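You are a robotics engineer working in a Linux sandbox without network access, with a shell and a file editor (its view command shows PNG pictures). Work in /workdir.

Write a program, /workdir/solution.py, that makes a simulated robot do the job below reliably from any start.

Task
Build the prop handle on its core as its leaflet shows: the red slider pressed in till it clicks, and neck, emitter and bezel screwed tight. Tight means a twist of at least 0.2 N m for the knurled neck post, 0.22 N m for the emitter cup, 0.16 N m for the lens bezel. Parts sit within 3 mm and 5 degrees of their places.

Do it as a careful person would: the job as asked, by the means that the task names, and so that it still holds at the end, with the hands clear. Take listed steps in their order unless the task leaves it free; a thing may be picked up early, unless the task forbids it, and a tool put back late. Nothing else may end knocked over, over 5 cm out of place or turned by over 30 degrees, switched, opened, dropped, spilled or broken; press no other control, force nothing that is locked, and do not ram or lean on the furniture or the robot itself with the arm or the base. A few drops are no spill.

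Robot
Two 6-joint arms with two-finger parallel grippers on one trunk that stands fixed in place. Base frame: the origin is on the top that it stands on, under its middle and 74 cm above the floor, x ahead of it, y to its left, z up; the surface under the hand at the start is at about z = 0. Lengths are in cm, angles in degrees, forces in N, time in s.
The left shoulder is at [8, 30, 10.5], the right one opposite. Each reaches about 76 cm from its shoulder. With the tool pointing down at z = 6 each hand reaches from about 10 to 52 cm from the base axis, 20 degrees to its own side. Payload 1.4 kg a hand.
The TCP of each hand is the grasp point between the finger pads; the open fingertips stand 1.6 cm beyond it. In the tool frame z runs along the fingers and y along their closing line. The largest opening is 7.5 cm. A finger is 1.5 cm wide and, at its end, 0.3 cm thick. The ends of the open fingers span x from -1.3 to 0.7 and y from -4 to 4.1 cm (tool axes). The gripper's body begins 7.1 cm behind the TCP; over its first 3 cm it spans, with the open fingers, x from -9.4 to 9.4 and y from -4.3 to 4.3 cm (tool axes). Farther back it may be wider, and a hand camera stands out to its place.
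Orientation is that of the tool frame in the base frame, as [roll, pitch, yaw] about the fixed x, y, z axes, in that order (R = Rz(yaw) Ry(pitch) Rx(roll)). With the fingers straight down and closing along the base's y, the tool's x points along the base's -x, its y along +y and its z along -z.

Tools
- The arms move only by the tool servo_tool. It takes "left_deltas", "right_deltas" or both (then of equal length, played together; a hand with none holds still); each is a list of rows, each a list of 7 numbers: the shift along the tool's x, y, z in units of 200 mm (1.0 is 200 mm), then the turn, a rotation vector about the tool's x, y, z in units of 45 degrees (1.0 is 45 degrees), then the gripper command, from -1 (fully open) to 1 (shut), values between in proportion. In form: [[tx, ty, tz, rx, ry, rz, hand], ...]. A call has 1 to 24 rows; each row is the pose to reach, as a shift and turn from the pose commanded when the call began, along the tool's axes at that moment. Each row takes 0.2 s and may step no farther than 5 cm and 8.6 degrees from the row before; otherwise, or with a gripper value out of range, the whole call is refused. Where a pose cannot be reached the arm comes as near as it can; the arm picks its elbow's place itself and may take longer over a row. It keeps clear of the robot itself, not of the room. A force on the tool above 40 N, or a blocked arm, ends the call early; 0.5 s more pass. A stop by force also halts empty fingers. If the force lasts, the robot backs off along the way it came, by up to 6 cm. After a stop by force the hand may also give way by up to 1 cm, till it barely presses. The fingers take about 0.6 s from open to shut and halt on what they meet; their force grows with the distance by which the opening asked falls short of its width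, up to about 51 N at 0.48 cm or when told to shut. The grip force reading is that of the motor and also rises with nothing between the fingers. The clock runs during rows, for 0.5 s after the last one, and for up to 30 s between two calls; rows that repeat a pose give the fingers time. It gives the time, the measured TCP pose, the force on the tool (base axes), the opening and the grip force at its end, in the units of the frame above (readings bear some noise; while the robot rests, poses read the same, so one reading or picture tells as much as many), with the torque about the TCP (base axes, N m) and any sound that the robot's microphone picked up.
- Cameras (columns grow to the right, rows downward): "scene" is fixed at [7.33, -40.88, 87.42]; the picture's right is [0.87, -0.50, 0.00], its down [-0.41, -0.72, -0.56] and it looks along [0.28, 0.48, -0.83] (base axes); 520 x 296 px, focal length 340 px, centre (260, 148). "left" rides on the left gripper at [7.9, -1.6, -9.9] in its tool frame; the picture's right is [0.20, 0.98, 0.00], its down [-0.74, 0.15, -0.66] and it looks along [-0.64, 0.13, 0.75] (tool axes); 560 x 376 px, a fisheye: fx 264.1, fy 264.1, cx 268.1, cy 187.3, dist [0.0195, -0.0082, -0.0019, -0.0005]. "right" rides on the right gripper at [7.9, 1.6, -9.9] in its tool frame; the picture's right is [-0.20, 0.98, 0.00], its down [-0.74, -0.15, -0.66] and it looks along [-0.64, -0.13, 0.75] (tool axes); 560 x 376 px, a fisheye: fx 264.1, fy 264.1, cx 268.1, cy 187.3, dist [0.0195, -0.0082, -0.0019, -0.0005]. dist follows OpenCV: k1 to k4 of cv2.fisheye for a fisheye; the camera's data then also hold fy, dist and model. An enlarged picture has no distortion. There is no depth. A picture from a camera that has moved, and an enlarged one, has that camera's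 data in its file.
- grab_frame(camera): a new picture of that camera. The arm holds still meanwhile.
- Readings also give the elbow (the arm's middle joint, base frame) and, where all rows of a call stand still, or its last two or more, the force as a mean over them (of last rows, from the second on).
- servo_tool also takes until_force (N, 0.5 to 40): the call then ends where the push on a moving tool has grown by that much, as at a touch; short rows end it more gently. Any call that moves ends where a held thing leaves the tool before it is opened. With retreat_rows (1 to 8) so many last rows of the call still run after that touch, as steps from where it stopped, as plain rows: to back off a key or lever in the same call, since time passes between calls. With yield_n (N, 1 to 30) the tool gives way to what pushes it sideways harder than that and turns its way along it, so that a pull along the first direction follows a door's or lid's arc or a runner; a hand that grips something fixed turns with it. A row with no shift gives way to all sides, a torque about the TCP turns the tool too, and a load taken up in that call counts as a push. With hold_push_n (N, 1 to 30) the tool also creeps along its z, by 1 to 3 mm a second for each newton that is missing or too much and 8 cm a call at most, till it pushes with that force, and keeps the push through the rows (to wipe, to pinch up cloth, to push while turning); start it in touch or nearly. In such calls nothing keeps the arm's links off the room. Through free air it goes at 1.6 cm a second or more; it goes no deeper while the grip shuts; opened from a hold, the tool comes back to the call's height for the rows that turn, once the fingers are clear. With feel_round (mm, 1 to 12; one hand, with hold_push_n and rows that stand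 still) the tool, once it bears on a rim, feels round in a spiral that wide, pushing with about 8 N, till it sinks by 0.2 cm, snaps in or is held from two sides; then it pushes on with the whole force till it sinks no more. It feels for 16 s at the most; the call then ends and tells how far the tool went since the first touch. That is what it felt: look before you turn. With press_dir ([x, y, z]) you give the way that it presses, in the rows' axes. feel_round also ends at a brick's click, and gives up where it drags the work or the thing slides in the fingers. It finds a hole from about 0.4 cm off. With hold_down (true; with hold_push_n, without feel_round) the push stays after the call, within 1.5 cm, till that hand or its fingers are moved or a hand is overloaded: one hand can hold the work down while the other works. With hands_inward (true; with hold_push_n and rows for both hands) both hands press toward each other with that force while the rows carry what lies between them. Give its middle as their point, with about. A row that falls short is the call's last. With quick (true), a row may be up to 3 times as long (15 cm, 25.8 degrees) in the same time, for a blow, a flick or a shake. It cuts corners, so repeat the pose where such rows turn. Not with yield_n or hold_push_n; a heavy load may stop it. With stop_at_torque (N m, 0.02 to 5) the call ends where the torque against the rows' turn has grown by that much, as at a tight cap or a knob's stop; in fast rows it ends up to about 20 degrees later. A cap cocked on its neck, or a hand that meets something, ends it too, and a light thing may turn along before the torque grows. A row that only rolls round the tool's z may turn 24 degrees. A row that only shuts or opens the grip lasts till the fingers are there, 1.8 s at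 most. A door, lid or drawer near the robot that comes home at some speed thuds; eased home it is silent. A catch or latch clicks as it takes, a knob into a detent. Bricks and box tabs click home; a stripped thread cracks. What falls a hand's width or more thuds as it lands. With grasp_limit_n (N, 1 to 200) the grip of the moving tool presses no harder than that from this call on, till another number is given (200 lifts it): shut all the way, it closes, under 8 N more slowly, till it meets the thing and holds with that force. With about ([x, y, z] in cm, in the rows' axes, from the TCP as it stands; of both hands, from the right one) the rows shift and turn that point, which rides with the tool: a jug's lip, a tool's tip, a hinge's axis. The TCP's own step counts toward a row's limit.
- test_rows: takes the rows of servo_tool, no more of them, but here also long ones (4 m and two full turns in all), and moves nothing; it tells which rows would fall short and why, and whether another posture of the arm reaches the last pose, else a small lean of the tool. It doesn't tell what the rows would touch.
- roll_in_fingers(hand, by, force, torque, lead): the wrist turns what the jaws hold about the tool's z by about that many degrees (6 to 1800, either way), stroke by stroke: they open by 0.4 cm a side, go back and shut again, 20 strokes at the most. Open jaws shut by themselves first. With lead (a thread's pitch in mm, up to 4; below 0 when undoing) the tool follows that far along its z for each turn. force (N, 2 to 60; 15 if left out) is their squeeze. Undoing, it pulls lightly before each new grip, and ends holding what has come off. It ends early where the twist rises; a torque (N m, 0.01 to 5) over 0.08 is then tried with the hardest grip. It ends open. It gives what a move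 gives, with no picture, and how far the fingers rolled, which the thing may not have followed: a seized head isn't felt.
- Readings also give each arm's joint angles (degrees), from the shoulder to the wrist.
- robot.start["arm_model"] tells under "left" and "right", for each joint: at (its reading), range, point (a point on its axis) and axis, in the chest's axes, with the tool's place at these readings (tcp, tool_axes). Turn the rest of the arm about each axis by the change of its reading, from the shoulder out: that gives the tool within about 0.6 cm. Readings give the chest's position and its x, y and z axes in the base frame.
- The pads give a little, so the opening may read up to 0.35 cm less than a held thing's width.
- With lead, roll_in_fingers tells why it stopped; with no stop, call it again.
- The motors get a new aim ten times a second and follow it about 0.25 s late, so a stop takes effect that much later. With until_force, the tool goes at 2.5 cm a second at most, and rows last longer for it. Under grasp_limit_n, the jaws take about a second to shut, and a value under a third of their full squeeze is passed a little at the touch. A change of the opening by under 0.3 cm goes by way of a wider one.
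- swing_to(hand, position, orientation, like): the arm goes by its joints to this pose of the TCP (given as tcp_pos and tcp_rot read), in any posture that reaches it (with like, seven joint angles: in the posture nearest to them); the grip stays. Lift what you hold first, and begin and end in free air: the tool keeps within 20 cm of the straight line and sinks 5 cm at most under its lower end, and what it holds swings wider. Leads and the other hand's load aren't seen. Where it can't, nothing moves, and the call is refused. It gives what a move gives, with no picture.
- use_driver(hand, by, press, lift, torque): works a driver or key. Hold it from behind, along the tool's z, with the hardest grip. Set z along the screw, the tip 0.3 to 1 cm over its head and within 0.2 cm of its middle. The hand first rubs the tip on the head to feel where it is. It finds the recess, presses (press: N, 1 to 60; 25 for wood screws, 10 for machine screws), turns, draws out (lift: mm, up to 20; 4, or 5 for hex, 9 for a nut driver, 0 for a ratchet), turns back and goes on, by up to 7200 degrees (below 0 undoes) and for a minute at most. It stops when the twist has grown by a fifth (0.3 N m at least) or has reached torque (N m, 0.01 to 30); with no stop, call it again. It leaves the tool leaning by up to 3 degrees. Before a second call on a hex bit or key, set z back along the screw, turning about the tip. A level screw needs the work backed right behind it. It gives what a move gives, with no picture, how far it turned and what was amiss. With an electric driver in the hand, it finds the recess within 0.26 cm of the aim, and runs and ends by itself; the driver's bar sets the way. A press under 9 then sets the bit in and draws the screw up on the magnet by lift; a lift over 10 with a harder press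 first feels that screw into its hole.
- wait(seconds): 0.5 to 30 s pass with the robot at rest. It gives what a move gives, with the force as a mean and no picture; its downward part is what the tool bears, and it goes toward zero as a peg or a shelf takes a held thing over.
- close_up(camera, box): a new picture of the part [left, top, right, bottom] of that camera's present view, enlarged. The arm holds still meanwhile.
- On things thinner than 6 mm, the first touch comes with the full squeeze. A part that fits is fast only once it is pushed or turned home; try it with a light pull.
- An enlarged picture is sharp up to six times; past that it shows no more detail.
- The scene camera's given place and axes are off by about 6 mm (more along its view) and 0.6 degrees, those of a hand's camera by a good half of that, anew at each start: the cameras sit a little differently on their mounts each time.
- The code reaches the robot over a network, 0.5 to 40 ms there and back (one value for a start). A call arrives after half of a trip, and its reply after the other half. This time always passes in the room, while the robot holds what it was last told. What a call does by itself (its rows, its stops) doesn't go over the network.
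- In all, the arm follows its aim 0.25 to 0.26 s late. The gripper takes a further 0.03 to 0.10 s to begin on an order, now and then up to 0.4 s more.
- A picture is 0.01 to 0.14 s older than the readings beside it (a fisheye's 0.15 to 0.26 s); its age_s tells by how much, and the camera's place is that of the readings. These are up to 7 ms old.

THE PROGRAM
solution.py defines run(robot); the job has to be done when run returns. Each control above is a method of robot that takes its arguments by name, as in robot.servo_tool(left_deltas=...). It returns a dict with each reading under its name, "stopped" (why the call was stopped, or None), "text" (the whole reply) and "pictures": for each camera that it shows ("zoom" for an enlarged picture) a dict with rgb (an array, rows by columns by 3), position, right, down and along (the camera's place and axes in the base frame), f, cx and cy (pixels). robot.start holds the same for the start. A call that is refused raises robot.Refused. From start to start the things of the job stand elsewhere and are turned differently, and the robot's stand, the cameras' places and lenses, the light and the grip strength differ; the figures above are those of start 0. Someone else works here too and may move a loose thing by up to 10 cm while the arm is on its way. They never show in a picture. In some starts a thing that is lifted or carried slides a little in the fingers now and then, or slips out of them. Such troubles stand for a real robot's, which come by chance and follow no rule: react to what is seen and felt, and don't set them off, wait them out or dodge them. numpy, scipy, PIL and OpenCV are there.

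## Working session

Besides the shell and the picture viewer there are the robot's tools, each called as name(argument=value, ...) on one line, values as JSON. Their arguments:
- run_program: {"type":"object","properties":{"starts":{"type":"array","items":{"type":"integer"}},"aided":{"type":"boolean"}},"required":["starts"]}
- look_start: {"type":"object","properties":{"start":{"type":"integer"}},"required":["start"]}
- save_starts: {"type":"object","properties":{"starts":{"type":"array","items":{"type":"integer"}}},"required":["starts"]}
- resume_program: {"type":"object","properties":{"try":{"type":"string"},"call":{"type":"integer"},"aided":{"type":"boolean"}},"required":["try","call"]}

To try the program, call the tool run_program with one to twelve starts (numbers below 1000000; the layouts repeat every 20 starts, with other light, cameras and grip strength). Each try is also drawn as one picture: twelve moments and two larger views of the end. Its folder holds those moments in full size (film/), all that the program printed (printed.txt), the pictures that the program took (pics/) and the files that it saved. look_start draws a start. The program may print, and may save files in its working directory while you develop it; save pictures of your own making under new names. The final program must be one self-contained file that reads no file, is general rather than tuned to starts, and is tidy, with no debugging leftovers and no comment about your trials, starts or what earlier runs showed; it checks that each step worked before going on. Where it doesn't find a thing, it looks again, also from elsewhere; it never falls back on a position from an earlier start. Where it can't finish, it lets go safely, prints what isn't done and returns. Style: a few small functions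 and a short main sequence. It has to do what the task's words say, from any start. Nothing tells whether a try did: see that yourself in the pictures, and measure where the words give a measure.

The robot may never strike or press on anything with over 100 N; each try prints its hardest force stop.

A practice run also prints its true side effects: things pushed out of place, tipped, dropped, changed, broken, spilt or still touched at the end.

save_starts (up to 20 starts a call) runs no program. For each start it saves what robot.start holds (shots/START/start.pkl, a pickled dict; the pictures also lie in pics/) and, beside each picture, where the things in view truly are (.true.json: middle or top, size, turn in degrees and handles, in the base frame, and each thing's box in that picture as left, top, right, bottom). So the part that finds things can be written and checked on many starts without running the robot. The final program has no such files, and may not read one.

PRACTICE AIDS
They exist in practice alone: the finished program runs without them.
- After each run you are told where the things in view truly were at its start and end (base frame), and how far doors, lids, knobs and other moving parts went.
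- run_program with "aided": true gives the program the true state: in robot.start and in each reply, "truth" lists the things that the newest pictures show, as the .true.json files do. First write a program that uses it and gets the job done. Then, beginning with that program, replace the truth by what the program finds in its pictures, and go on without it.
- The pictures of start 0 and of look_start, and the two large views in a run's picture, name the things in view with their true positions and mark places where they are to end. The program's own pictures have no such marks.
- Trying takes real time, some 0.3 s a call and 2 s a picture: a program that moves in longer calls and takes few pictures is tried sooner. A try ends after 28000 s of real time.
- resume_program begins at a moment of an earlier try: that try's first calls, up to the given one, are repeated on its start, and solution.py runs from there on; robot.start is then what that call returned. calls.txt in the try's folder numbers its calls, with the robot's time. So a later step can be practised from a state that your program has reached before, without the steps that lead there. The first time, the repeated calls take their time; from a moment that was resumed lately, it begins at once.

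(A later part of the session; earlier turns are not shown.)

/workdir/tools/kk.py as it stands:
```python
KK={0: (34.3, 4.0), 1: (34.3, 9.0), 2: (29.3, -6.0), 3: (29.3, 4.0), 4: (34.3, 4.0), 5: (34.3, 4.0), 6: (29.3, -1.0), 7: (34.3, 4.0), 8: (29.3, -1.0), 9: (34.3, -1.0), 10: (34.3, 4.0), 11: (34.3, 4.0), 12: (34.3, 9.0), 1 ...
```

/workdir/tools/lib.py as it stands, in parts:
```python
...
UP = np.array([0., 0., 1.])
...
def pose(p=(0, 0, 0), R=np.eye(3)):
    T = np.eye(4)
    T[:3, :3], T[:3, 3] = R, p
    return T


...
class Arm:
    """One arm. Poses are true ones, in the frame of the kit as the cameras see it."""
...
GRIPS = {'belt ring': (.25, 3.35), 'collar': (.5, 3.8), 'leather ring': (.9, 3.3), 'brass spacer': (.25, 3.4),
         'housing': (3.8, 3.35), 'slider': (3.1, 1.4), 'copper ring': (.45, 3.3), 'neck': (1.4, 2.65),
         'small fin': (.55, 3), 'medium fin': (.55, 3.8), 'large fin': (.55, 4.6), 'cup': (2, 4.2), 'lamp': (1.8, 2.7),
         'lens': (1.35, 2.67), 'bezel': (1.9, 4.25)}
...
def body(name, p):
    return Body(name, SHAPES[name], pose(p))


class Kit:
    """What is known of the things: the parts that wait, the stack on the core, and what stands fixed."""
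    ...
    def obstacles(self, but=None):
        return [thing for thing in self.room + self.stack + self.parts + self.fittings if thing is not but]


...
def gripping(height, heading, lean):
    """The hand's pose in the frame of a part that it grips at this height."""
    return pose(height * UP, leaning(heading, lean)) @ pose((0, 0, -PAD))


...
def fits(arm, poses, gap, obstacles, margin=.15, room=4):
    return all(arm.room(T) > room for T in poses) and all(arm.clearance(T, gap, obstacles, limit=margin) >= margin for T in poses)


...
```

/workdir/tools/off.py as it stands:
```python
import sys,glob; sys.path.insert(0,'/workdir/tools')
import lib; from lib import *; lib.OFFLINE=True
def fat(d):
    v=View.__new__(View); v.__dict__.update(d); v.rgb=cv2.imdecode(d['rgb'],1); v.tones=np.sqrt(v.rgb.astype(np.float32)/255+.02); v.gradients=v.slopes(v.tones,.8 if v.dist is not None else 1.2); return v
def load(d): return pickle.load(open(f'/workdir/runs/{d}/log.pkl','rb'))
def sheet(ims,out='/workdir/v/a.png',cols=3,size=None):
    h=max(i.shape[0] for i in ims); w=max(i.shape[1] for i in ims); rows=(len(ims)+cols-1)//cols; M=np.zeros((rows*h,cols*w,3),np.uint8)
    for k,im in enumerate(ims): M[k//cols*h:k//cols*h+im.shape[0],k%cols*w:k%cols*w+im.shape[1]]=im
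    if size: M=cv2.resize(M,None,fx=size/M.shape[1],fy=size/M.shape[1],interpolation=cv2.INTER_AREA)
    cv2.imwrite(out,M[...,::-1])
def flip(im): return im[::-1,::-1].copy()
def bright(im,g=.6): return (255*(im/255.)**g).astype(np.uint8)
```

View /workdir/v/leaflet.png

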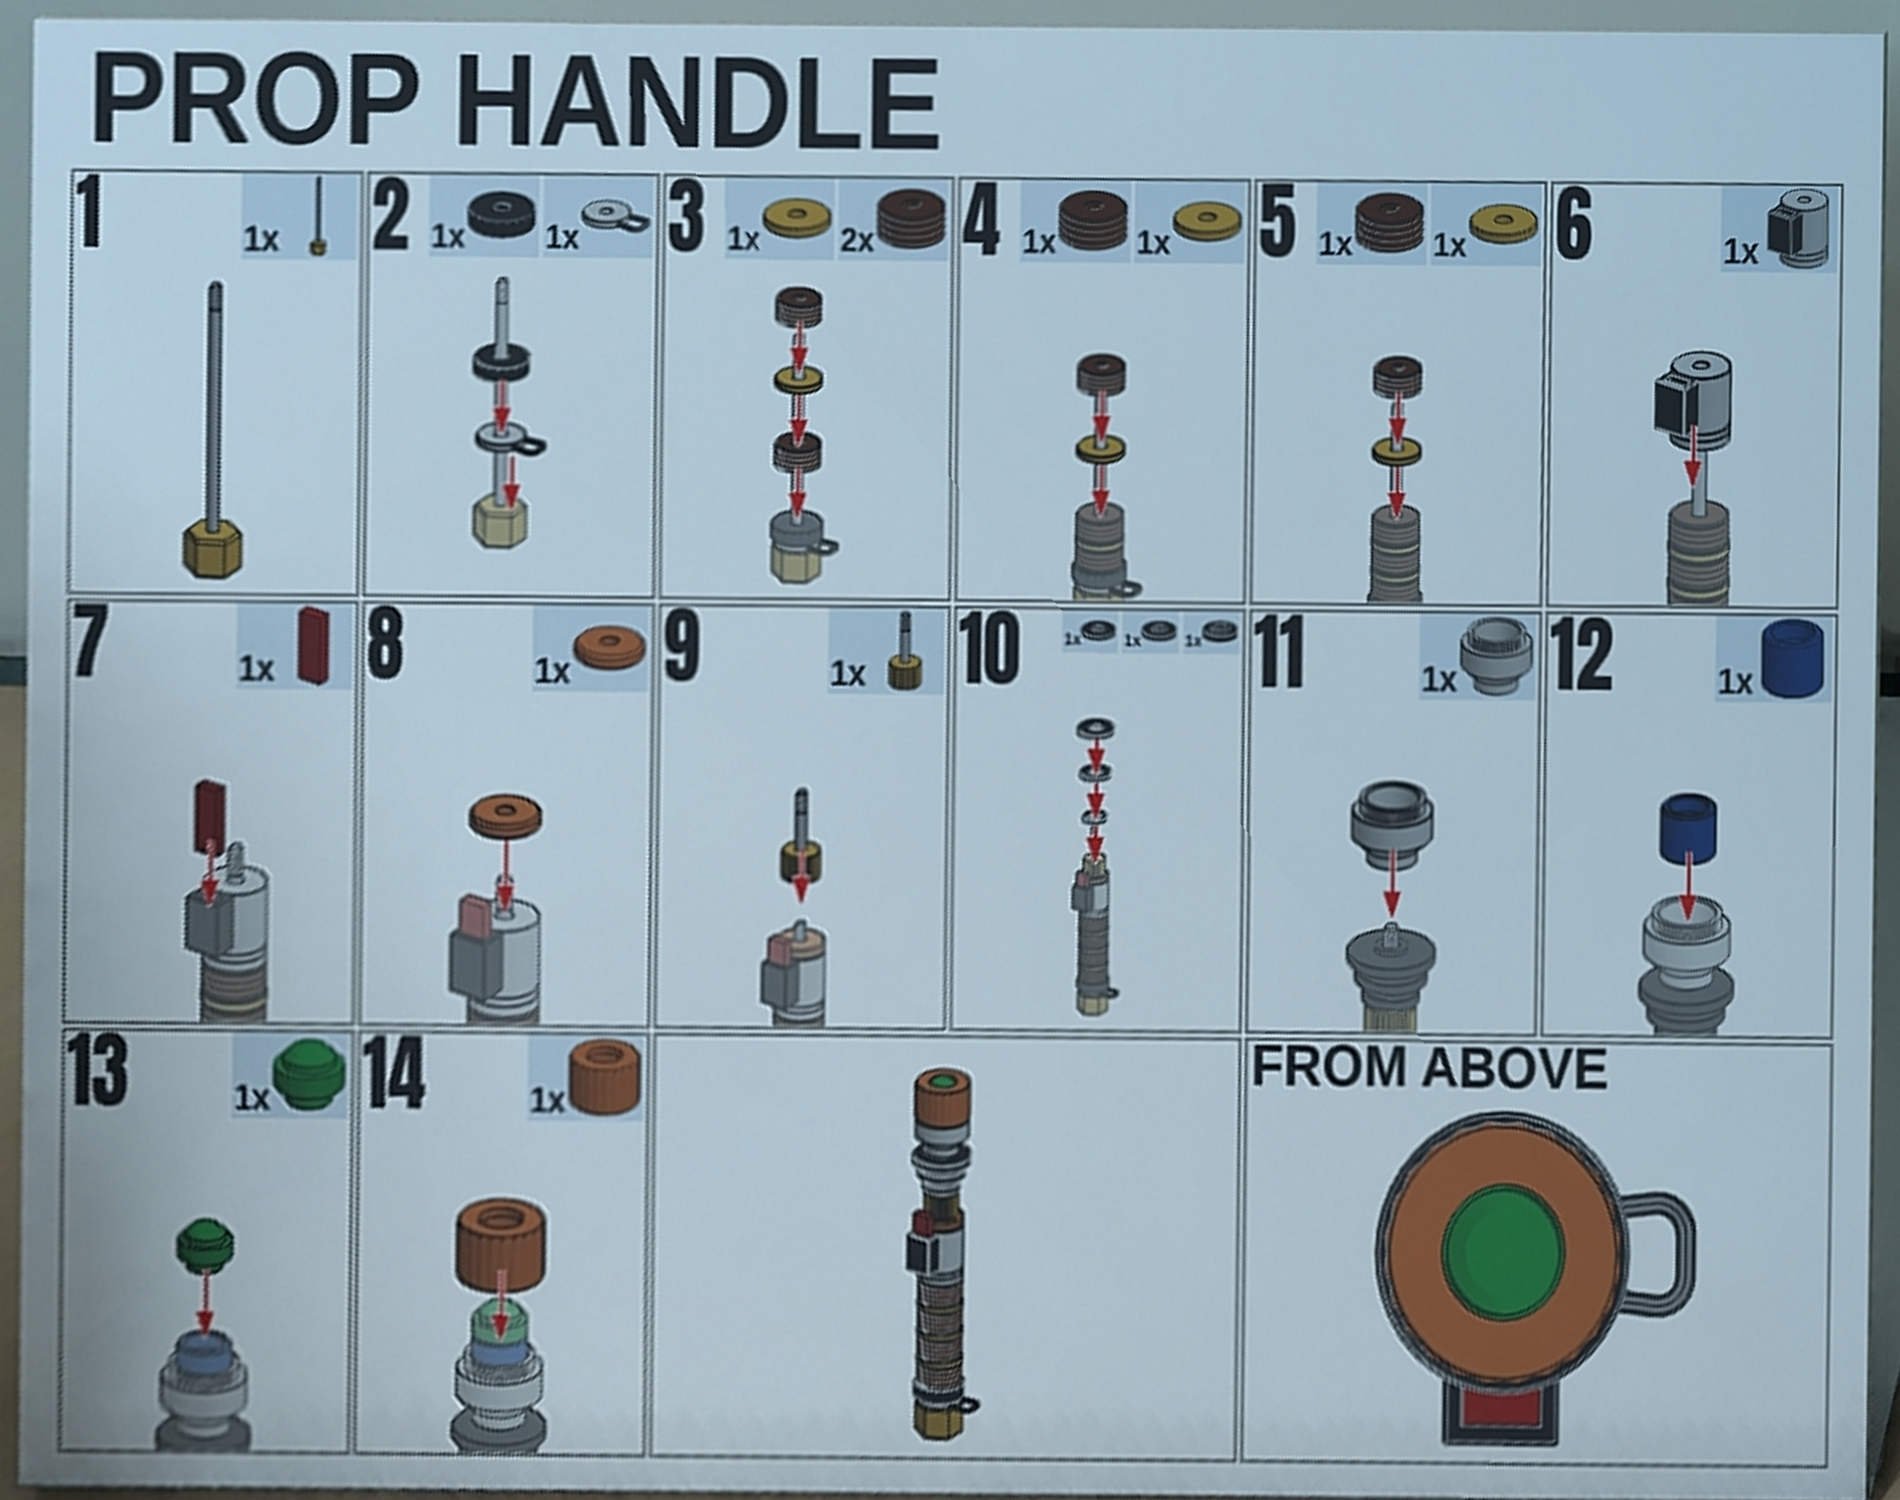

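```bash
cd /workdir; grep -v "close_up\|grab_frame" runs/020_start13/trace.txt | cut -c1-260 | sed -n 1,95p
```

```text
[119] CHOOSE brass spacer left heading 18 lean 40 cpu 0.0
[120] servo_tool l 24  t 204.7 p [33.57, 47.95, 8.11] F [-0.5, 0.4, 1.2] M [0.01, 0.02, -0.02] gap 5.06 0.1 |  
[121] servo_tool l 2  t 205.7 p [33.56, 47.94, 8.11] F [0.4, 0.2, 0.5] M [0.04, 0.01, 0.01] gap 5.06 0.0 |  
[121] TRAVEL left [31.99 47.5   7.09] 18 cpu 0.4
[122] fit 0 19 bodies s=0.73 x=[-0.04 -0.02  0.01] [ 0.03  0.04 -0.16] cpu 0.4
[123] fit 1 brass spacer s=0.76 x=[-0.05 -0.03  0.04] [ 0.04 -0.1  -0.  ] cpu 0.1
[124] servo_tool l 3  t 207.5 p [33.49, 47.76, 5.11] F [-0.5, 0.0, 0.9] M [0.05, 0.0, -0.02] gap 5.06 0.1 |  
[125] servo_tool l 3 {'until_force': 8} t 208.6 p [33.34, 47.89, 3.92] F [0.5, 0.3, -0.5] M [0.02, 0.01, -0.01] gap 5.06 0.0 |  
[126] servo_tool l 2  t 209.5 p [33.36, 47.93, 3.89] F [-0.9, -0.3, 0.1] M [0.02, 0.0, -0.02] gap 5.06 0.0 |  
[127] servo_tool l 1 {'grasp_limit_n': 200} t 210.4 p [33.39, 47.94, 3.93] F [0.3, 0.1, 0.4] M [0.01, -0.02, -0.01] gap 3.32 59.3 |  
[128] servo_tool l 4  t 211.7 p [33.4, 47.97, 5.64] F [0.1, -0.9, -0.8] M [0.03, 0.01, -0.02] gap 3.32 59.5 |  
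[129] servo_tool l 2  t 212.6 p [33.37, 47.91, 9.76] F [-0.2, 0.4, -2.4] M [0.02, -0.02, 0.01] gap 3.32 60.2 |  
[130] servo_tool l 24  t 218.8 p [34.99, 16.07, 23.99] F [-1.7, 0.0, -2.3] M [-0.01, 0.0, 0.07] gap 3.32 60.2 |  
[131] servo_tool l 2  t 219.7 p [32.85, 13.88, 23.56] F [-1.3, 0.3, -0.8] M [0.0, 0.0, 0.01] gap 3.32 60.3 |  
[131] TRAVEL left [31.22 14.68 23.11] -31 cpu 0.7
[132] servo_tool r 15  t 223.4 p [21.25, 8.61, 15.91] F [-0.3, -0.6, 1.1] M [-0.03, 0.02, -0.01] gap 7.49 0.0 |  
[132] TRAVEL right [20.61  7.79 14.3 ] 30 cpu 0.3
[133] servo_tool l 3  t 224.6 p [32.68, 13.97, 21.18] F [1.3, 0.0, -0.3] M [0.02, 0.01, -0.03] gap 3.32 60.5 |  
[134] servo_tool l 2  t 225.5 p [32.69, 13.83, 21.33] F [0.6, 0.4, -0.5] M [0.03, 0.01, 0.02] gap 3.32 59.8 |  
[135] servo_tool l 2  t 226.4 p [32.74, 13.86, 21.29] F [-0.9, -1.4, -0.7] M [0.04, -0.01, 0.0] gap 3.32 59.7 |  
[136] servo_tool l 2  t 227.3 p [32.8, 13.8, 21.41] F [0.0, -0.8, -0.7] M [-0.02, -0.03, 0.01] gap 3.32 60.1 |  
[137] servo_tool l 2  t 228.2 p [32.8, 13.8, 21.41] F [-0.3, -0.2, -1.4] M [0.04, -0.02, -0.01] gap 3.32 60.4 |  
[138] fit 2 4 bodies s=0.64 x=[-0.03  0.03 -0.02] [ 0.06  0.01 -0.  ] cpu 0.2
[138] fit 3 brass spacer s=0.67 x=[ 0.03 -0.02  0.05] [-0.4   0.19 -0.03] cpu 0.1
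[139] fit 4 4 bodies s=0.71 x=[ 0.03 -0.02  0.13] [ 0.18 -0.05 -0.1 ] cpu 0.2
[139] fit 5 brass spacer s=0.66 x=[-0.24 -0.01 -0.01] [-0.05  0.32 -0.05] cpu 0.1
[139] MEASURE brass spacer seen 2 change [-0.1   0.03  0.08] [-0.33  0.29 -0.07] at [-0.05  0.02 19.73] tilt 0.7 ([33.4, 14.0, 20.0], -139.0, 1)
[140] servo_tool r 24  t 234.5 p [21.67, 8.6, 29.56] F [0.7, -1.7, -1.6] M [-0.01, -0.01, -0.01] gap 7.49 0.0 |  
[141] servo_tool r 2  t 235.4 p [21.67, 8.6, 29.56] F [0.0, -1.2, -1.3] M [-0.01, 0.01, -0.01] gap 7.49 0.1 |  
[141] TRAVEL right [20.61  7.79 28.3 ] 30 cpu 0.3
[142] servo_tool l 2  t 236.3 p [32.88, 13.78, 21.33] F [0.3, 0.3, -0.9] M [0.02, 0.03, -0.02] gap 3.32 59.6 |  
[143] servo_tool l 2  t 237.2 p [32.76, 13.82, 21.21] F [0.7, 0.2, 0.6] M [-0.01, 0.0, -0.01] gap 3.32 60.0 |  
[144] servo_tool l 2  t 238.2 p [32.75, 13.71, 21.19] F [0.8, -0.4, -0.5] M [0.01, 0.01, -0.03] gap 3.32 59.6 |  
[145] servo_tool l 2  t 239.1 p [32.87, 13.78, 21.28] F [-0.7, 0.1, -0.5] M [-0.01, 0.03, 0.0] gap 3.32 60.0 |  
[146] servo_tool l 2  t 240.0 p [32.87, 13.78, 21.28] F [-1.9, 0.8, -1.3] M [-0.02, 0.01, 0.02] gap 3.32 60.3 |  
[147] fit 6 4 bodies s=0.60 x=[-0.05 -0.01 -0.03] [ 0.05  0.04 -0.03] cpu 0.1
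[147] fit 7 brass spacer s=0.66 x=[ 0.15  0.   -0.01] [-0.1  -0.12 -0.05] cpu 0.1
[148] fit 8 4 bodies s=0.63 x=[-0.08  0.05  0.02] [0.08 0.03 0.07] cpu 0.2
[148] fit 9 brass spacer s=0.67 x=[-0.08 -0.01  0.03] [0.27 0.15 0.01] cpu 0.1
[148] MEASURE brass spacer seen 2 change [0.06 0.04 0.02] [ 0.03 -0.04 -0.04] at [ 0.06  0.03 19.62] tilt 0.2 ([33.5, 14.0, 19.9], -139.0, 0)
[149] servo_tool r 24  t 246.1 p [21.27, 8.71, 13.76] F [-0.6, 2.3, 0.0] M [-0.01, -0.01, 0.0] gap 7.49 0.0 |  
[149] TRAVEL right [20.61  7.79 12.3 ] 30 cpu 0.2
[150] servo_tool l 2  t 247.0 p [32.88, 13.75, 21.24] F [-0.5, 0.4, -1.3] M [-0.01, 0.01, 0.0] gap 3.32 60.0 |  
[151] servo_tool l 2  t 247.9 p [32.88, 13.74, 21.24] F [-0.9, 0.7, -0.6] M [0.04, 0.01, 0.0] gap 3.32 60.1 |  
[152] servo_tool l 2  t 248.9 p [32.9, 13.65, 21.29] F [-1.3, 0.7, -1.4] M [-0.02, 0.03, 0.02] gap 3.32 60.2 |  
[153] servo_tool l 2  t 249.8 p [32.78, 13.76, 21.12] F [0.6, -0.7, -0.9] M [0.01, 0.0, -0.01] gap 3.32 59.9 |  
[154] servo_tool l 2  t 250.7 p [32.78, 13.76, 21.12] F [1.1, 0.3, 1.0] M [0.0, 0.01, 0.02] gap 3.32 60.2 |  
[155] fit 10 4 bodies s=0.65 x=[-0.07 -0.01  0.01] [-0.02  0.04 -0.02] cpu 0.2
[155] fit 11 brass spacer s=0.64 x=[ 0.09 -0.03 -0.07] [-0.02 -0.12 -0.01] cpu 0.1
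[156] fit 12 4 bodies s=0.72 x=[-0.   -0.03  0.01] [-0.01 -0.03 -0.02] cpu 0.2
[156] fit 13 brass spacer s=0.69 x=[-0.19 -0.03 -0.03] [-0.05  0.3  -0.03] cpu 0.1
[156] MEASURE brass spacer seen 2 change [-0.02  0.02 -0.04] [-0.05  0.03 -0.04] at [-0.05  0.02 19.44] tilt 0.1 ([33.5, 14.0, 19.7], -139.0, 0)
[157] servo_tool l 2  t 252.3 p [32.98, 13.75, 20.9] F [0.0, 0.4, -0.4] M [0.0, 0.03, -0.01] gap 3.32 59.4 |  
[158] servo_tool l 2  t 253.2 p [33.04, 13.83, 20.94] F [0.2, 0.3, -0.9] M [0.02, 0.0, -0.01] gap 3.32 60.2 |  
[159] servo_tool l 2  t 254.2 p [33.12, 13.7, 21.06] F [0.2, 0.6, -0.9] M [-0.03, 0.0, -0.01] gap 3.32 60.2 |  
[160] servo_tool l 2  t 255.1 p [33.14, 13.81, 21.07] F [-0.4, 0.4, -0.6] M [-0.02, 0.0, -0.02] gap 3.32 59.5 |  
[161] servo_tool l 6 {'until_force': 5} t 256.7 p [33.25, 13.63, 20.81] F [-0.9, 0.8, -1.2] M [-0.04, 0.04, -0.02] gap 3.32 60.1 | stopped in row 5 (left hand): the force on the tool changed by as much as was asked; the commanded pose now lies on the row's lin
[161] LOWER brass spacer False [ 0.16 -0.14 12.45] [np.float64(11.57)]
[162] servo_tool l 2 {'hold_push_n': 8, 'feel_round': 4, 'press_dir': [0.6863394469949294, -0.018396503952189433, 0.727048644960591]} t 274.1 p [33.61, 13.48, 20.76] F [-0.8, -0.2, 9.0] M [0.03, 0.05, 0.0] gap 3.32 60.1 |  the left tool went since the first to
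[162] 0.25 0 17.4 [ 0.88 -0.35 -0.03] None ["left joints allow a turn about the tool's z of: [120.0, -130.0]", 'the left tool went since the first touch: [0.03, 0.01, -0.01]']
[163] servo_tool l 4  t 275.4 p [32.49, 13.99, 20.76] F [0.4, 0.8, 1.7] M [-0.07, -0.02, 0.0] gap 3.32 60.3 |  
[164] servo_tool l 2  t 276.3 p [32.44, 14.03, 20.79] F [1.2, -0.3, 3.1] M [0.02, 0.01, 0.04] gap 3.32 60.0 |  
[165] servo_tool l 2  t 277.2 p [32.28, 14.15, 20.73] F [0.3, -0.2, -0.2] M [0.02, -0.04, 0.03] gap 3.32 60.1 |  
[166] servo_tool l 2  t 278.2 p [32.32, 13.92, 20.87] F [0.5, -0.3, 0.7] M [0.06, 0.03, 0.02] gap 3.32 60.2 |  
[167] servo_tool l 2  t 279.1 p [32.53, 13.91, 20.99] F [0.8, -0.7, 0.4] M [0.0, 0.02, 0.01] gap 3.32 60.2 |  
[168] servo_tool l 2  t 280.0 p [32.53, 13.92, 20.99] F [0.9, -1.2, 0.1] M [-0.01, 0.04, 0.03] gap 3.32 59.9 |  
[169] fit 14 4 bodies s=0.68 x=[-0.04  0.01 -0.03] [ 0.02  0.05 -0.  ] cpu 0.1
[169] fit 15 brass spacer s=0.63 x=[ 0.08 -0.07  0.02] [ 0.05 -0.08  0.  ] cpu 0.1
[170] fit 16 4 bodies s=0.71 x=[ 0.02 -0.04 -0.  ] [-0.01 -0.01 -0.04] cpu 0.2
[170] fit 17 brass spacer s=0.68 x=[-0.21 -0.02 -0.02] [ 0.06  0.26 -0.11] cpu 0.1
[170] MEASURE brass spacer seen 2 change [-0.04 -0.02  0.06] [ 0.07  0.06 -0.1 ] at [-0.35  0.18 19.33] tilt 0.9 ([33.2, 14.2, 19.6], -139.0, 1)
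[171] servo_tool l 2  t 281.5 p [32.68, 14.04, 20.98] F [1.1, -0.5, 0.7] M [0.03, -0.02, 0.0] gap 3.32 60.5 |  
[172] servo_tool l 2  t 282.4 p [32.79, 14.13, 20.93] F [-0.6, -0.5, -1.1] M [0.03, 0.01, -0.03] gap 3.32 60.1 |  
[173] servo_tool l 2  t 283.4 p [32.91, 14.08, 20.88] F [-0.1, -0.3, -0.5] M [0.05, 0.04, 0.02] gap 3.32 60.0 |  
[174] servo_tool l 2  t 284.3 p [32.94, 14.01, 20.99] F [-0.6, -0.1, -1.5] M [0.0, -0.04, 0.03] gap 3.32 60.2 |  
[175] servo_tool l 6 {'until_force': 5} t 285.8 p [33.13, 13.82, 20.82] F [-0.4, -0.1, -0.8] M [0.0, -0.02, 0.03] gap 3.32 60.1 | stopped in row 5 (left hand): the force on the tool changed by as much as was asked; the commanded pose now lies on the row's line
[175] LOWER brass spacer False [ 0.27 -0.24 12.48] [np.float64(11.57)]
[176] servo_tool l 2 {'hold_push_n': 8, 'feel_round': 4, 'press_dir': [0.6946491242933045, -0.02056066965988051, 0.7190548330827645]} t 303.1 p [33.52, 13.7, 20.75] F [-0.6, 0.8, 7.9] M [0.0, 0.04, -0.03] gap 3.32 60.1 |  the left tool went since the first tou
[176] 0 0.25 17.3 [ 0.74 -0.19  0.01] None ["left joints allow a turn about the tool's z of: [120.0, -130.0]", 'the left tool went since the first touch: [0.05, 0.0, -0.02]']
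[177] servo_tool l 4  t 304.4 p [32.67, 13.97, 20.73] F [0.1, 0.8, 3.1] M [-0.06, -0.01, 0.03] gap 3.32 59.9 |  
[178] servo_tool l 2  t 305.4 p [32.62, 13.96, 20.75] F [0.2, 0.3, 4.6] M [0.0, -0.01, -0.02] gap 3.32 59.7 |  
[179] servo_tool l 2  t 306.3 p [32.49, 14.03, 20.79] F [1.6, -0.4, 2.1] M [-0.02, -0.08, -0.04] gap 3.32 60.1 |  
[180] servo_tool l 2  t 307.2 p [32.44, 14.08, 20.81] F [0.8, 0.1, -0.2] M [-0.03, -0.04, 0.0] gap 3.32 60.3 |  
[181] servo_tool l 2  t 308.1 p [32.4, 13.99, 20.9] F [-0.2, 0.2, -1.0] M [0.0, -0.01, -0.03] gap 3.32 59.9 |  
[182] servo_tool l 2  t 309.0 p [32.4, 13.99, 20.91] F [-1.1, -0.2, -0.4] M [-0.03, -0.04, -0.03] gap 3.32 59.8 |  
[183] fit 18 4 bodies s=0.66 x=[-0.09 -0.05 -0.05] [-0.    0.09 -0.05] cpu 0.1
[183] fit 19 brass spacer s=0.61 x=[ 0.19  0.02 -0.01] [ 0.09 -0.14 -0.15] cpu 0.1
[184] fit 20 4 bodies s=0.71 x=[ 0.02 -0.02  0.01] [-0.01 -0.02 -0.03] cpu 0.2
[184] fit 21 brass spacer s=0.69 x=[-0.14 -0.04 -0.02] [-0.04  0.3  -0.18] cpu 0.1
[184] MEASURE brass spacer seen 2 change [0.07 0.06 0.02] [ 0.05  0.03 -0.33] at [-0.44  0.33 19.25] tilt 1.7 ([33.1, 14.3, 19.5], -139.0, 2)
[185] servo_tool l 2  t 310.6 p [32.34, 13.8, 20.8] F [0.1, 0.1, 0.4] M [0.01, -0.01, -0.03] gap 3.32 60.0 |  
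[186] servo_tool l 2  t 311.6 p [32.39, 13.63, 20.88] F [0.4, -0.4, -0.3] M [0.0, 0.01, 0.0] gap 3.32 60.1 |  
[187] servo_tool l 2  t 312.5 p [32.39, 13.63, 20.88] F [0.6, 0.0, -0.2] M [0.02, 0.03, -0.01] gap 3.32 60.0 |  
[188] servo_tool l 2  t 313.4 p [32.58, 13.71, 20.97] F [-0.1, -0.2, 0.4] M [-0.02, -0.04, -0.01] gap 3.32 60.5 |  
[189] servo_tool l 6 {'until_force': 5} t 315.1 p [33.12, 13.44, 20.87] F [0.3, -0.4, -0.8] M [0.01, -0.04, -0.01] gap 3.32 59.7 | stopped in row 6 (left hand): the force on the tool changed by as much as was asked; the commanded pose now lies on the row's lin
```

```bash
cd /workdir; grep -v "close_up\|grab_frame" runs/019_start0/trace.txt | awk '/CHOOSE belt/{f=1} f{print} /CHOOSE collar/{exit}' | cut -c1-420 | tail -22; grep -m1 -o "stopped in row.*" runs/020_start13/trace.txt; head -3 runs/020_start13/calls.txt | cut -c1-300; cat tools/plan.py tools/kk.py
```

```text
[44] servo_tool l 3  t 101.2 p [34.01, 15.56, 4.61] F [1.0, 0.0, -0.4] M [0.01, 0.0, -0.01] gap 3.39 50.8 |  
[45] servo_tool l 2  t 102.1 p [33.95, 15.46, 8.61] F [-1.2, 0.4, -1.0] M [0.0, -0.05, 0.01] gap 3.39 50.3 |  
[46] servo_tool l 18  t 107.6 p [33.21, 4.69, 23.1] F [-1.6, -0.3, -1.5] M [-0.01, 0.0, -0.03] gap 3.39 50.7 |  
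[46] TRAVEL left [33.28  5.98 23.08] -72 cpu 1.4
[47] servo_tool l 3  t 108.8 p [33.34, 4.65, 20.57] F [1.7, -1.5, 0.5] M [0.01, -0.01, -0.03] gap 3.39 51.3 |  
[48] servo_tool l 2  t 109.7 p [33.33, 4.69, 20.53] F [0.9, -0.4, -0.3] M [0.01, 0.02, 0.0] gap 3.39 50.8 |  
[49] fit 17 core s=0.67 x=[0.05 0.15 0.1 ] [-0.05 -0.05  0.07] cpu 0.1
[49] fit 18 belt ring s=0.68 x=[-0.1  -0.08 -0.04] [-0.2   1.02  0.05] cpu 0.2
[50] fit 19 core s=0.65 x=[ 0.15 -0.04  0.07] [ 0.1  -0.01 -0.06] cpu 0.1
[50] fit 20 belt ring s=0.59 x=[0.22 0.1  0.02] [0.14 0.22 0.05] cpu 0.1
[50] MEASURE belt ring seen 2 change [-0.12 -0.02 -0.01] [-0.06  0.89  0.08] at [-0.12 -0.02 19.49] tilt 0.9 ([33.4, 3.1, 19.7], -90.0, 1)
[51] servo_tool l 2  t 111.3 p [33.36, 4.74, 20.38] F [1.2, 0.3, 0.6] M [0.01, 0.03, -0.02] gap 3.39 50.7 |  
[52] servo_tool l 2  t 112.2 p [33.47, 4.74, 20.4] F [0.2, 0.2, -0.2] M [0.03, 0.03, 0.0] gap 3.39 50.9 |  
[53] servo_tool l 6 {'until_force': 5} t 114.0 p [33.43, 4.65, 19.26] F [1.2, -0.1, 0.8] M [0.03, 0.05, 0.02] gap 3.39 50.7 |  
[53] LOWER belt ring True [-0.   -0.03 14.59] [np.float64(14.629999999999999)]
[54] servo_tool l 17 {'until_force': 10} t 115.7 p [33.83, 4.13, 18.69] F [-1.7, 1.3, -0.7] M [-0.04, -0.04, 0.0] gap 3.39 51.1 | stopped in row 5 (left hand): the force on the tool changed by as much as was asked; the commanded pose now lies on the row's line, as far along as the tool got stopped in row 5 (left hand): the force on the tool changed by as much as was asked; the commanded pose now lies on the row's lin
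[55] servo_tool l 1  t 116.9 p [33.84, 4.14, 18.68] F [0.2, 0.5, 0.6] M [-0.03, 0.02, 0.0] gap 4.58 0.1 |  heard: thud
[56] servo_tool l 7  t 118.8 p [32.62, 8.56, 20.84] F [-0.4, -0.1, -0.1] M [-0.02, -0.01, 0.0] gap 4.58 0.1 |  
[57] fit 21 core s=0.87 x=[ 0.06 -0.13 -0.  ] [-0.16  0.07 -0.01] cpu 0.1
[57] fit 22 belt ring s=0.44 x=[ 0.03  0.03 -0.08] [0.07 0.1  1.1 ] cpu 0.1
[57] SEAT belt ring [ 0.03  0.03 -0.08] [0.07 0.1  1.1 ] 0.44 ([33.3, 3.2, 3.9], -107.0, 0)
[57] CHOOSE collar left heading 18 lean 40 cpu 0.0
stopped in row 5 (left hand): the force on the tool changed by as much as was asked; the commanded pose now lies on the row's line, as far along as the tool got stopped in row 5 (left hand): the force on the tool changed by as much as was asked; the commanded pose now lies on the row's line, as far along as the tool got
1 0.1 s grab_frame
2 6.3 s servo_tool
3 7.2 s servo_tool
import sys; sys.path.insert(0,'tools')
from off import *
from kk import KK
class R: pass
for s in (0,1,2,3,6,9,13):
    r=R(); r.start=pickle.load(open(f'shots/{s}/start.pkl','rb'))
    w=Workshop.__new__(Workshop); w.kit=Kit(np.array(KK[s])); w.arms=[Arm(r,'left'),Arm(r,'right')]; core=w.kit.stack[0]; z=3.62; out=[]; lib.TRACE=lambda *a:None; t=time.time()
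    for name in ['belt ring','collar']+['leather ring','brass spacer']*3+['leather ring','housing','slider','copper ring','neck','small fin','medium fin','large fin','cup']:
        part=next(p for p in w.kit.parts if p.name==name); seat=raised(core.T,z); top=max(b.p[2]+b.height for b in w.kit.stack)
        if name=='slider': seat=pose((-2.45,0,-2))@seat; top=z
        try:
            arm,g,o=w.choose(part,seat,top-seat[2,3]); d=next(w.deliveries(arm,name,g,seat,top-seat[2,3]))
            out.append(f'{name[:4]} {arm.name[0]} {heading_of(part.T@g):.0f}/{180-angle(g[:3,2],UP):.0f}>{heading_of(d@g):.0f}')
        except Trouble as e: out.append(name+' FAIL')
        w.kit.parts.remove(part); w.kit.stack.append(part.at(seat)); z+={'slider':0,'neck':1.8}.get(name,part.height)
    print(s,round(time.time()-t,1),'; '.join(out))
KK={0: (34.3, 4.0), 1: (34.3, 9.0), 2: (29.3, -6.0), 3: (29.3, 4.0), 4: (34.3, 4.0), 5: (34.3, 4.0), 6: (29.3, -1.0), 7: (34.3, 4.0), 8: (29.3, -1.0), 9: (34.3, -1.0), 10: (34.3, 4.0), 11: (34.3, 4.0), 12: (34.3, 9.0), 13: (34.3, 14.0), 14: (34.3, 4.0), 15: (34.3, 4.0), 16: (34.3, -1.0), 17: (34.3, 4.0), 18: (34.3, 9.0), 19: (34.3, -1.0)}
```

```bash
cd /workdir; export OMP_NUM_THREADS=1 OPENBLAS_NUM_THREADS=1; cat tools/off.py; cat > /tmp/sweep.py <<'E'
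import sys; sys.path.insert(0,'tools')
from off import *
from kk import KK
class R: pass
for s in (0,2,3,6,13):
    r=R(); r.start=pickle.load(open(f'shots/{s}/start.pkl','rb'))
    kit=Kit(np.array(KK[s])); arms=[Arm(r,'left'),Arm(r,'right')]; core=kit.stack[0]
    kit.parts=[]; kit.stack+= [body('housing',core.p+12.9*UP),body('slider',core.p+(-2.45,0,15.1)),body('copper ring',core.p+17.1*UP)]
    for name,z in (('neck',17.8),('cup',22.6),('bezel',25.1)):
        for a in arms:
            out=[]
            for lean in (25,30,35,40,45,50,55,60):
                ok=[h for h in range(-150,151,6) if fits(a,[pose(core.p+z*UP)@gripping(GRIPS[name][0],h,lean)],GRIPS[name][1]+1,kit.obstacles(),.05,5)]
                runs=np.split(np.array(ok),np.flatnonzero(np.diff(ok)>6)+1) if ok else []
                out.append(f'{lean}:'+','.join(f'{x[0]}..{x[-1]}' for x in runs))
            print(s,name,a.name[0],' '.join(out))
E
python3 /tmp/sweep.py
```

```text
import sys,glob; sys.path.insert(0,'/workdir/tools')
import lib; from lib import *; lib.OFFLINE=True
def fat(d):
    v=View.__new__(View); v.__dict__.update(d); v.rgb=cv2.imdecode(d['rgb'],1); v.tones=np.sqrt(v.rgb.astype(np.float32)/255+.02); v.gradients=v.slopes(v.tones,.8 if v.dist is not None else 1.2); return v
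def load(d): return pickle.load(open(f'/workdir/runs/{d}/log.pkl','rb'))
def sheet(ims,out='/workdir/v/a.png',cols=3,size=None):
    h=max(i.shape[0] for i in ims); w=max(i.shape[1] for i in ims); rows=(len(ims)+cols-1)//cols; M=np.zeros((rows*h,cols*w,3),np.uint8)
    for k,im in enumerate(ims): M[k//cols*h:k//cols*h+im.shape[0],k%cols*w:k%cols*w+im.shape[1]]=im
    if size: M=cv2.resize(M,None,fx=size/M.shape[1],fy=size/M.shape[1],interpolation=cv2.INTER_AREA)
    cv2.imwrite(out,M[...,::-1])
def flip(im): return im[::-1,::-1].copy()
def bright(im,g=.6): return (255*(im/255.)**g).astype(np.uint8)
0 neck l 25:-96..-96,-66..6 30:-102..-96,-66..12 35:-102..-96,-72..18 40:-108..-96,-78..18 45:-108..-102,-54..24 50:-108..-102,-54..24 55:-108..-102,-60..24 60:-108..-102,-60..24
0 neck r 25:18..66 30:6..66,96..96 35:0..72,96..108 40:-6..78,96..108 45:-12..54,102..114 50:-12..54,102..114 55:-12..60,102..114 60:-12..60,102..114
0 cup l 25: 30:-78..-12 35:-84..0 40:-90..6 45:-96..12 50:-102..12 55:-102..12 60:-102..18
0 cup r 25: 30:42..60 35:18..84 40:6..96 45:0..102 50:0..102 55:-6..108 60:-6..108
0 bezel l 25: 30:-48..-36 35:-72..-12 40:-84..0 45:-90..6 50:-96..6 55:-96..12 60:-102..12
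0 bezel r 25: 30: 35:36..66 40:18..84 45:6..96 50:0..102 55:0..102 60:-6..108
2 neck l 25:-96..-96,-66..-18 30:-108..-96,-66..-6 35:-114..-96,-72..0 40:-120..-96,-78..0 45:-120..-102,-54..6 50:-120..-102,-54..6 55:-126..-102,-60..6 60:-126..-102,-60..6
2 neck r 25:-12..66,96..102 30:-12..66,96..108 35:-18..72,96..108 40:-18..78,96..108 45:-18..54,102..114 50:-18..54,102..114 55:-18..60,102..114 60:-18..60,102..108
2 cup l 25: 30:-78..-42 35:-96..-24 40:-102..-12 45:-108..-6 50:-114..-6 55:-114..0 60:-120..0
2 cup r 25:30..66 30:12..84 35:0..90 40:0..96 45:-6..102 50:-6..102 55:-12..102 60:-12..102
2 bezel l 25: 30: 35:-78..-36 40:-96..-24 45:-102..-12 50:-108..-6 55:-114..-6 60:-114..0
2 bezel r 25: 30:30..66 35:12..84 40:6..90 45:0..96 50:-6..96 55:-6..102 60:-6..102
3 neck l 25:-102..-96,-66..6 30:-108..-96,-66..12 35:-114..-96,-72..12 40:-114..-96,-78..18 45:-114..-102,-54..18 50:-114..-102,-54..18 55:-114..-102,-60..18 60:-114..-102,-60..18
3 neck r 25:12..66,96..102 30:6..66,96..108 35:0..72,96..114 40:-6..78,96..120 45:-6..54,102..120 50:-6..54,102..120 55:-6..60,102..120 60:-12..60,102..120
3 cup l 25:-66..-30 30:-84..-12 35:-96..-6 40:-96..0 45:-102..6 50:-102..6 55:-108..6 60:-108..12
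3 cup r 25: 30:30..84 35:18..96 40:12..102 45:6..108 50:0..114 55:0..114 60:-6..114
3 bezel l 25: 30:-66..-30 35:-84..-18 40:-90..-6 45:-96..0 50:-102..0 55:-102..6 60:-102..6
3 bezel r 25: 30: 35:30..84 40:18..96 45:12..102 50:6..108 55:0..108 60:0..114
6 neck l 25:-102..-96,-66..-6 30:-108..-96,-66..0 35:-114..-96,-72..6 40:-114..-96,-78..12 45:-120..-102,-54..12 50:-120..-102,-54..12 55:-120..-102,-60..12 60:-120..-102,-60..12
6 neck r 25:0..66,96..108 30:-6..66,96..108 35:-12..72,96..114 40:-12..78,96..114 45:-12..54,102..120 50:-12..54,102..120 55:-12..60,102..120 60:-12..60,102..120
6 cup l 25: 30:-84..-24 35:-96..-12 40:-102..-6 45:-108..0 50:-108..0 55:-114..6 60:-114..6
6 cup r 25:48..60 30:18..84 35:6..96 40:0..102 45:0..108 50:-6..108 55:-6..108 60:-6..114
6 bezel l 25: 30:-60..-48 35:-84..-24 40:-96..-12 45:-102..-6 50:-108..0 55:-108..0 60:-108..0
6 bezel r 25: 30:42..66 35:18..84 40:12..96 45:6..102 50:0..102 55:0..108 60:-6..108
13 neck l 25:-66..30 30:-66..30 35:-72..30 40:-96..-96,-78..36 45:-54..36 50:-54..36 55:-60..36 60:-60..36
13 neck r 25: 30: 35:42..72 40:24..78,96..96 45:12..54,102..102 50:6..54,102..108 55:0..60,102..114 60:0..60,102..120
13 cup l 25:-48..-12 30:-66..6 35:-72..12 40:-78..18 45:-84..24 50:-84..24 55:-84..24 60:-84..24
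13 cup r 25: 30: 35: 40: 45:36..78 50:24..96 55:12..102 60:6..108
13 bezel l 25: 30:-48..-12 35:-66..6 40:-72..12 45:-78..18 50:-78..18 55:-84..24 60:-84..24
13 bezel r 25: 30: 35: 40: 45: 50:30..84 55:18..96 60:12..102
```

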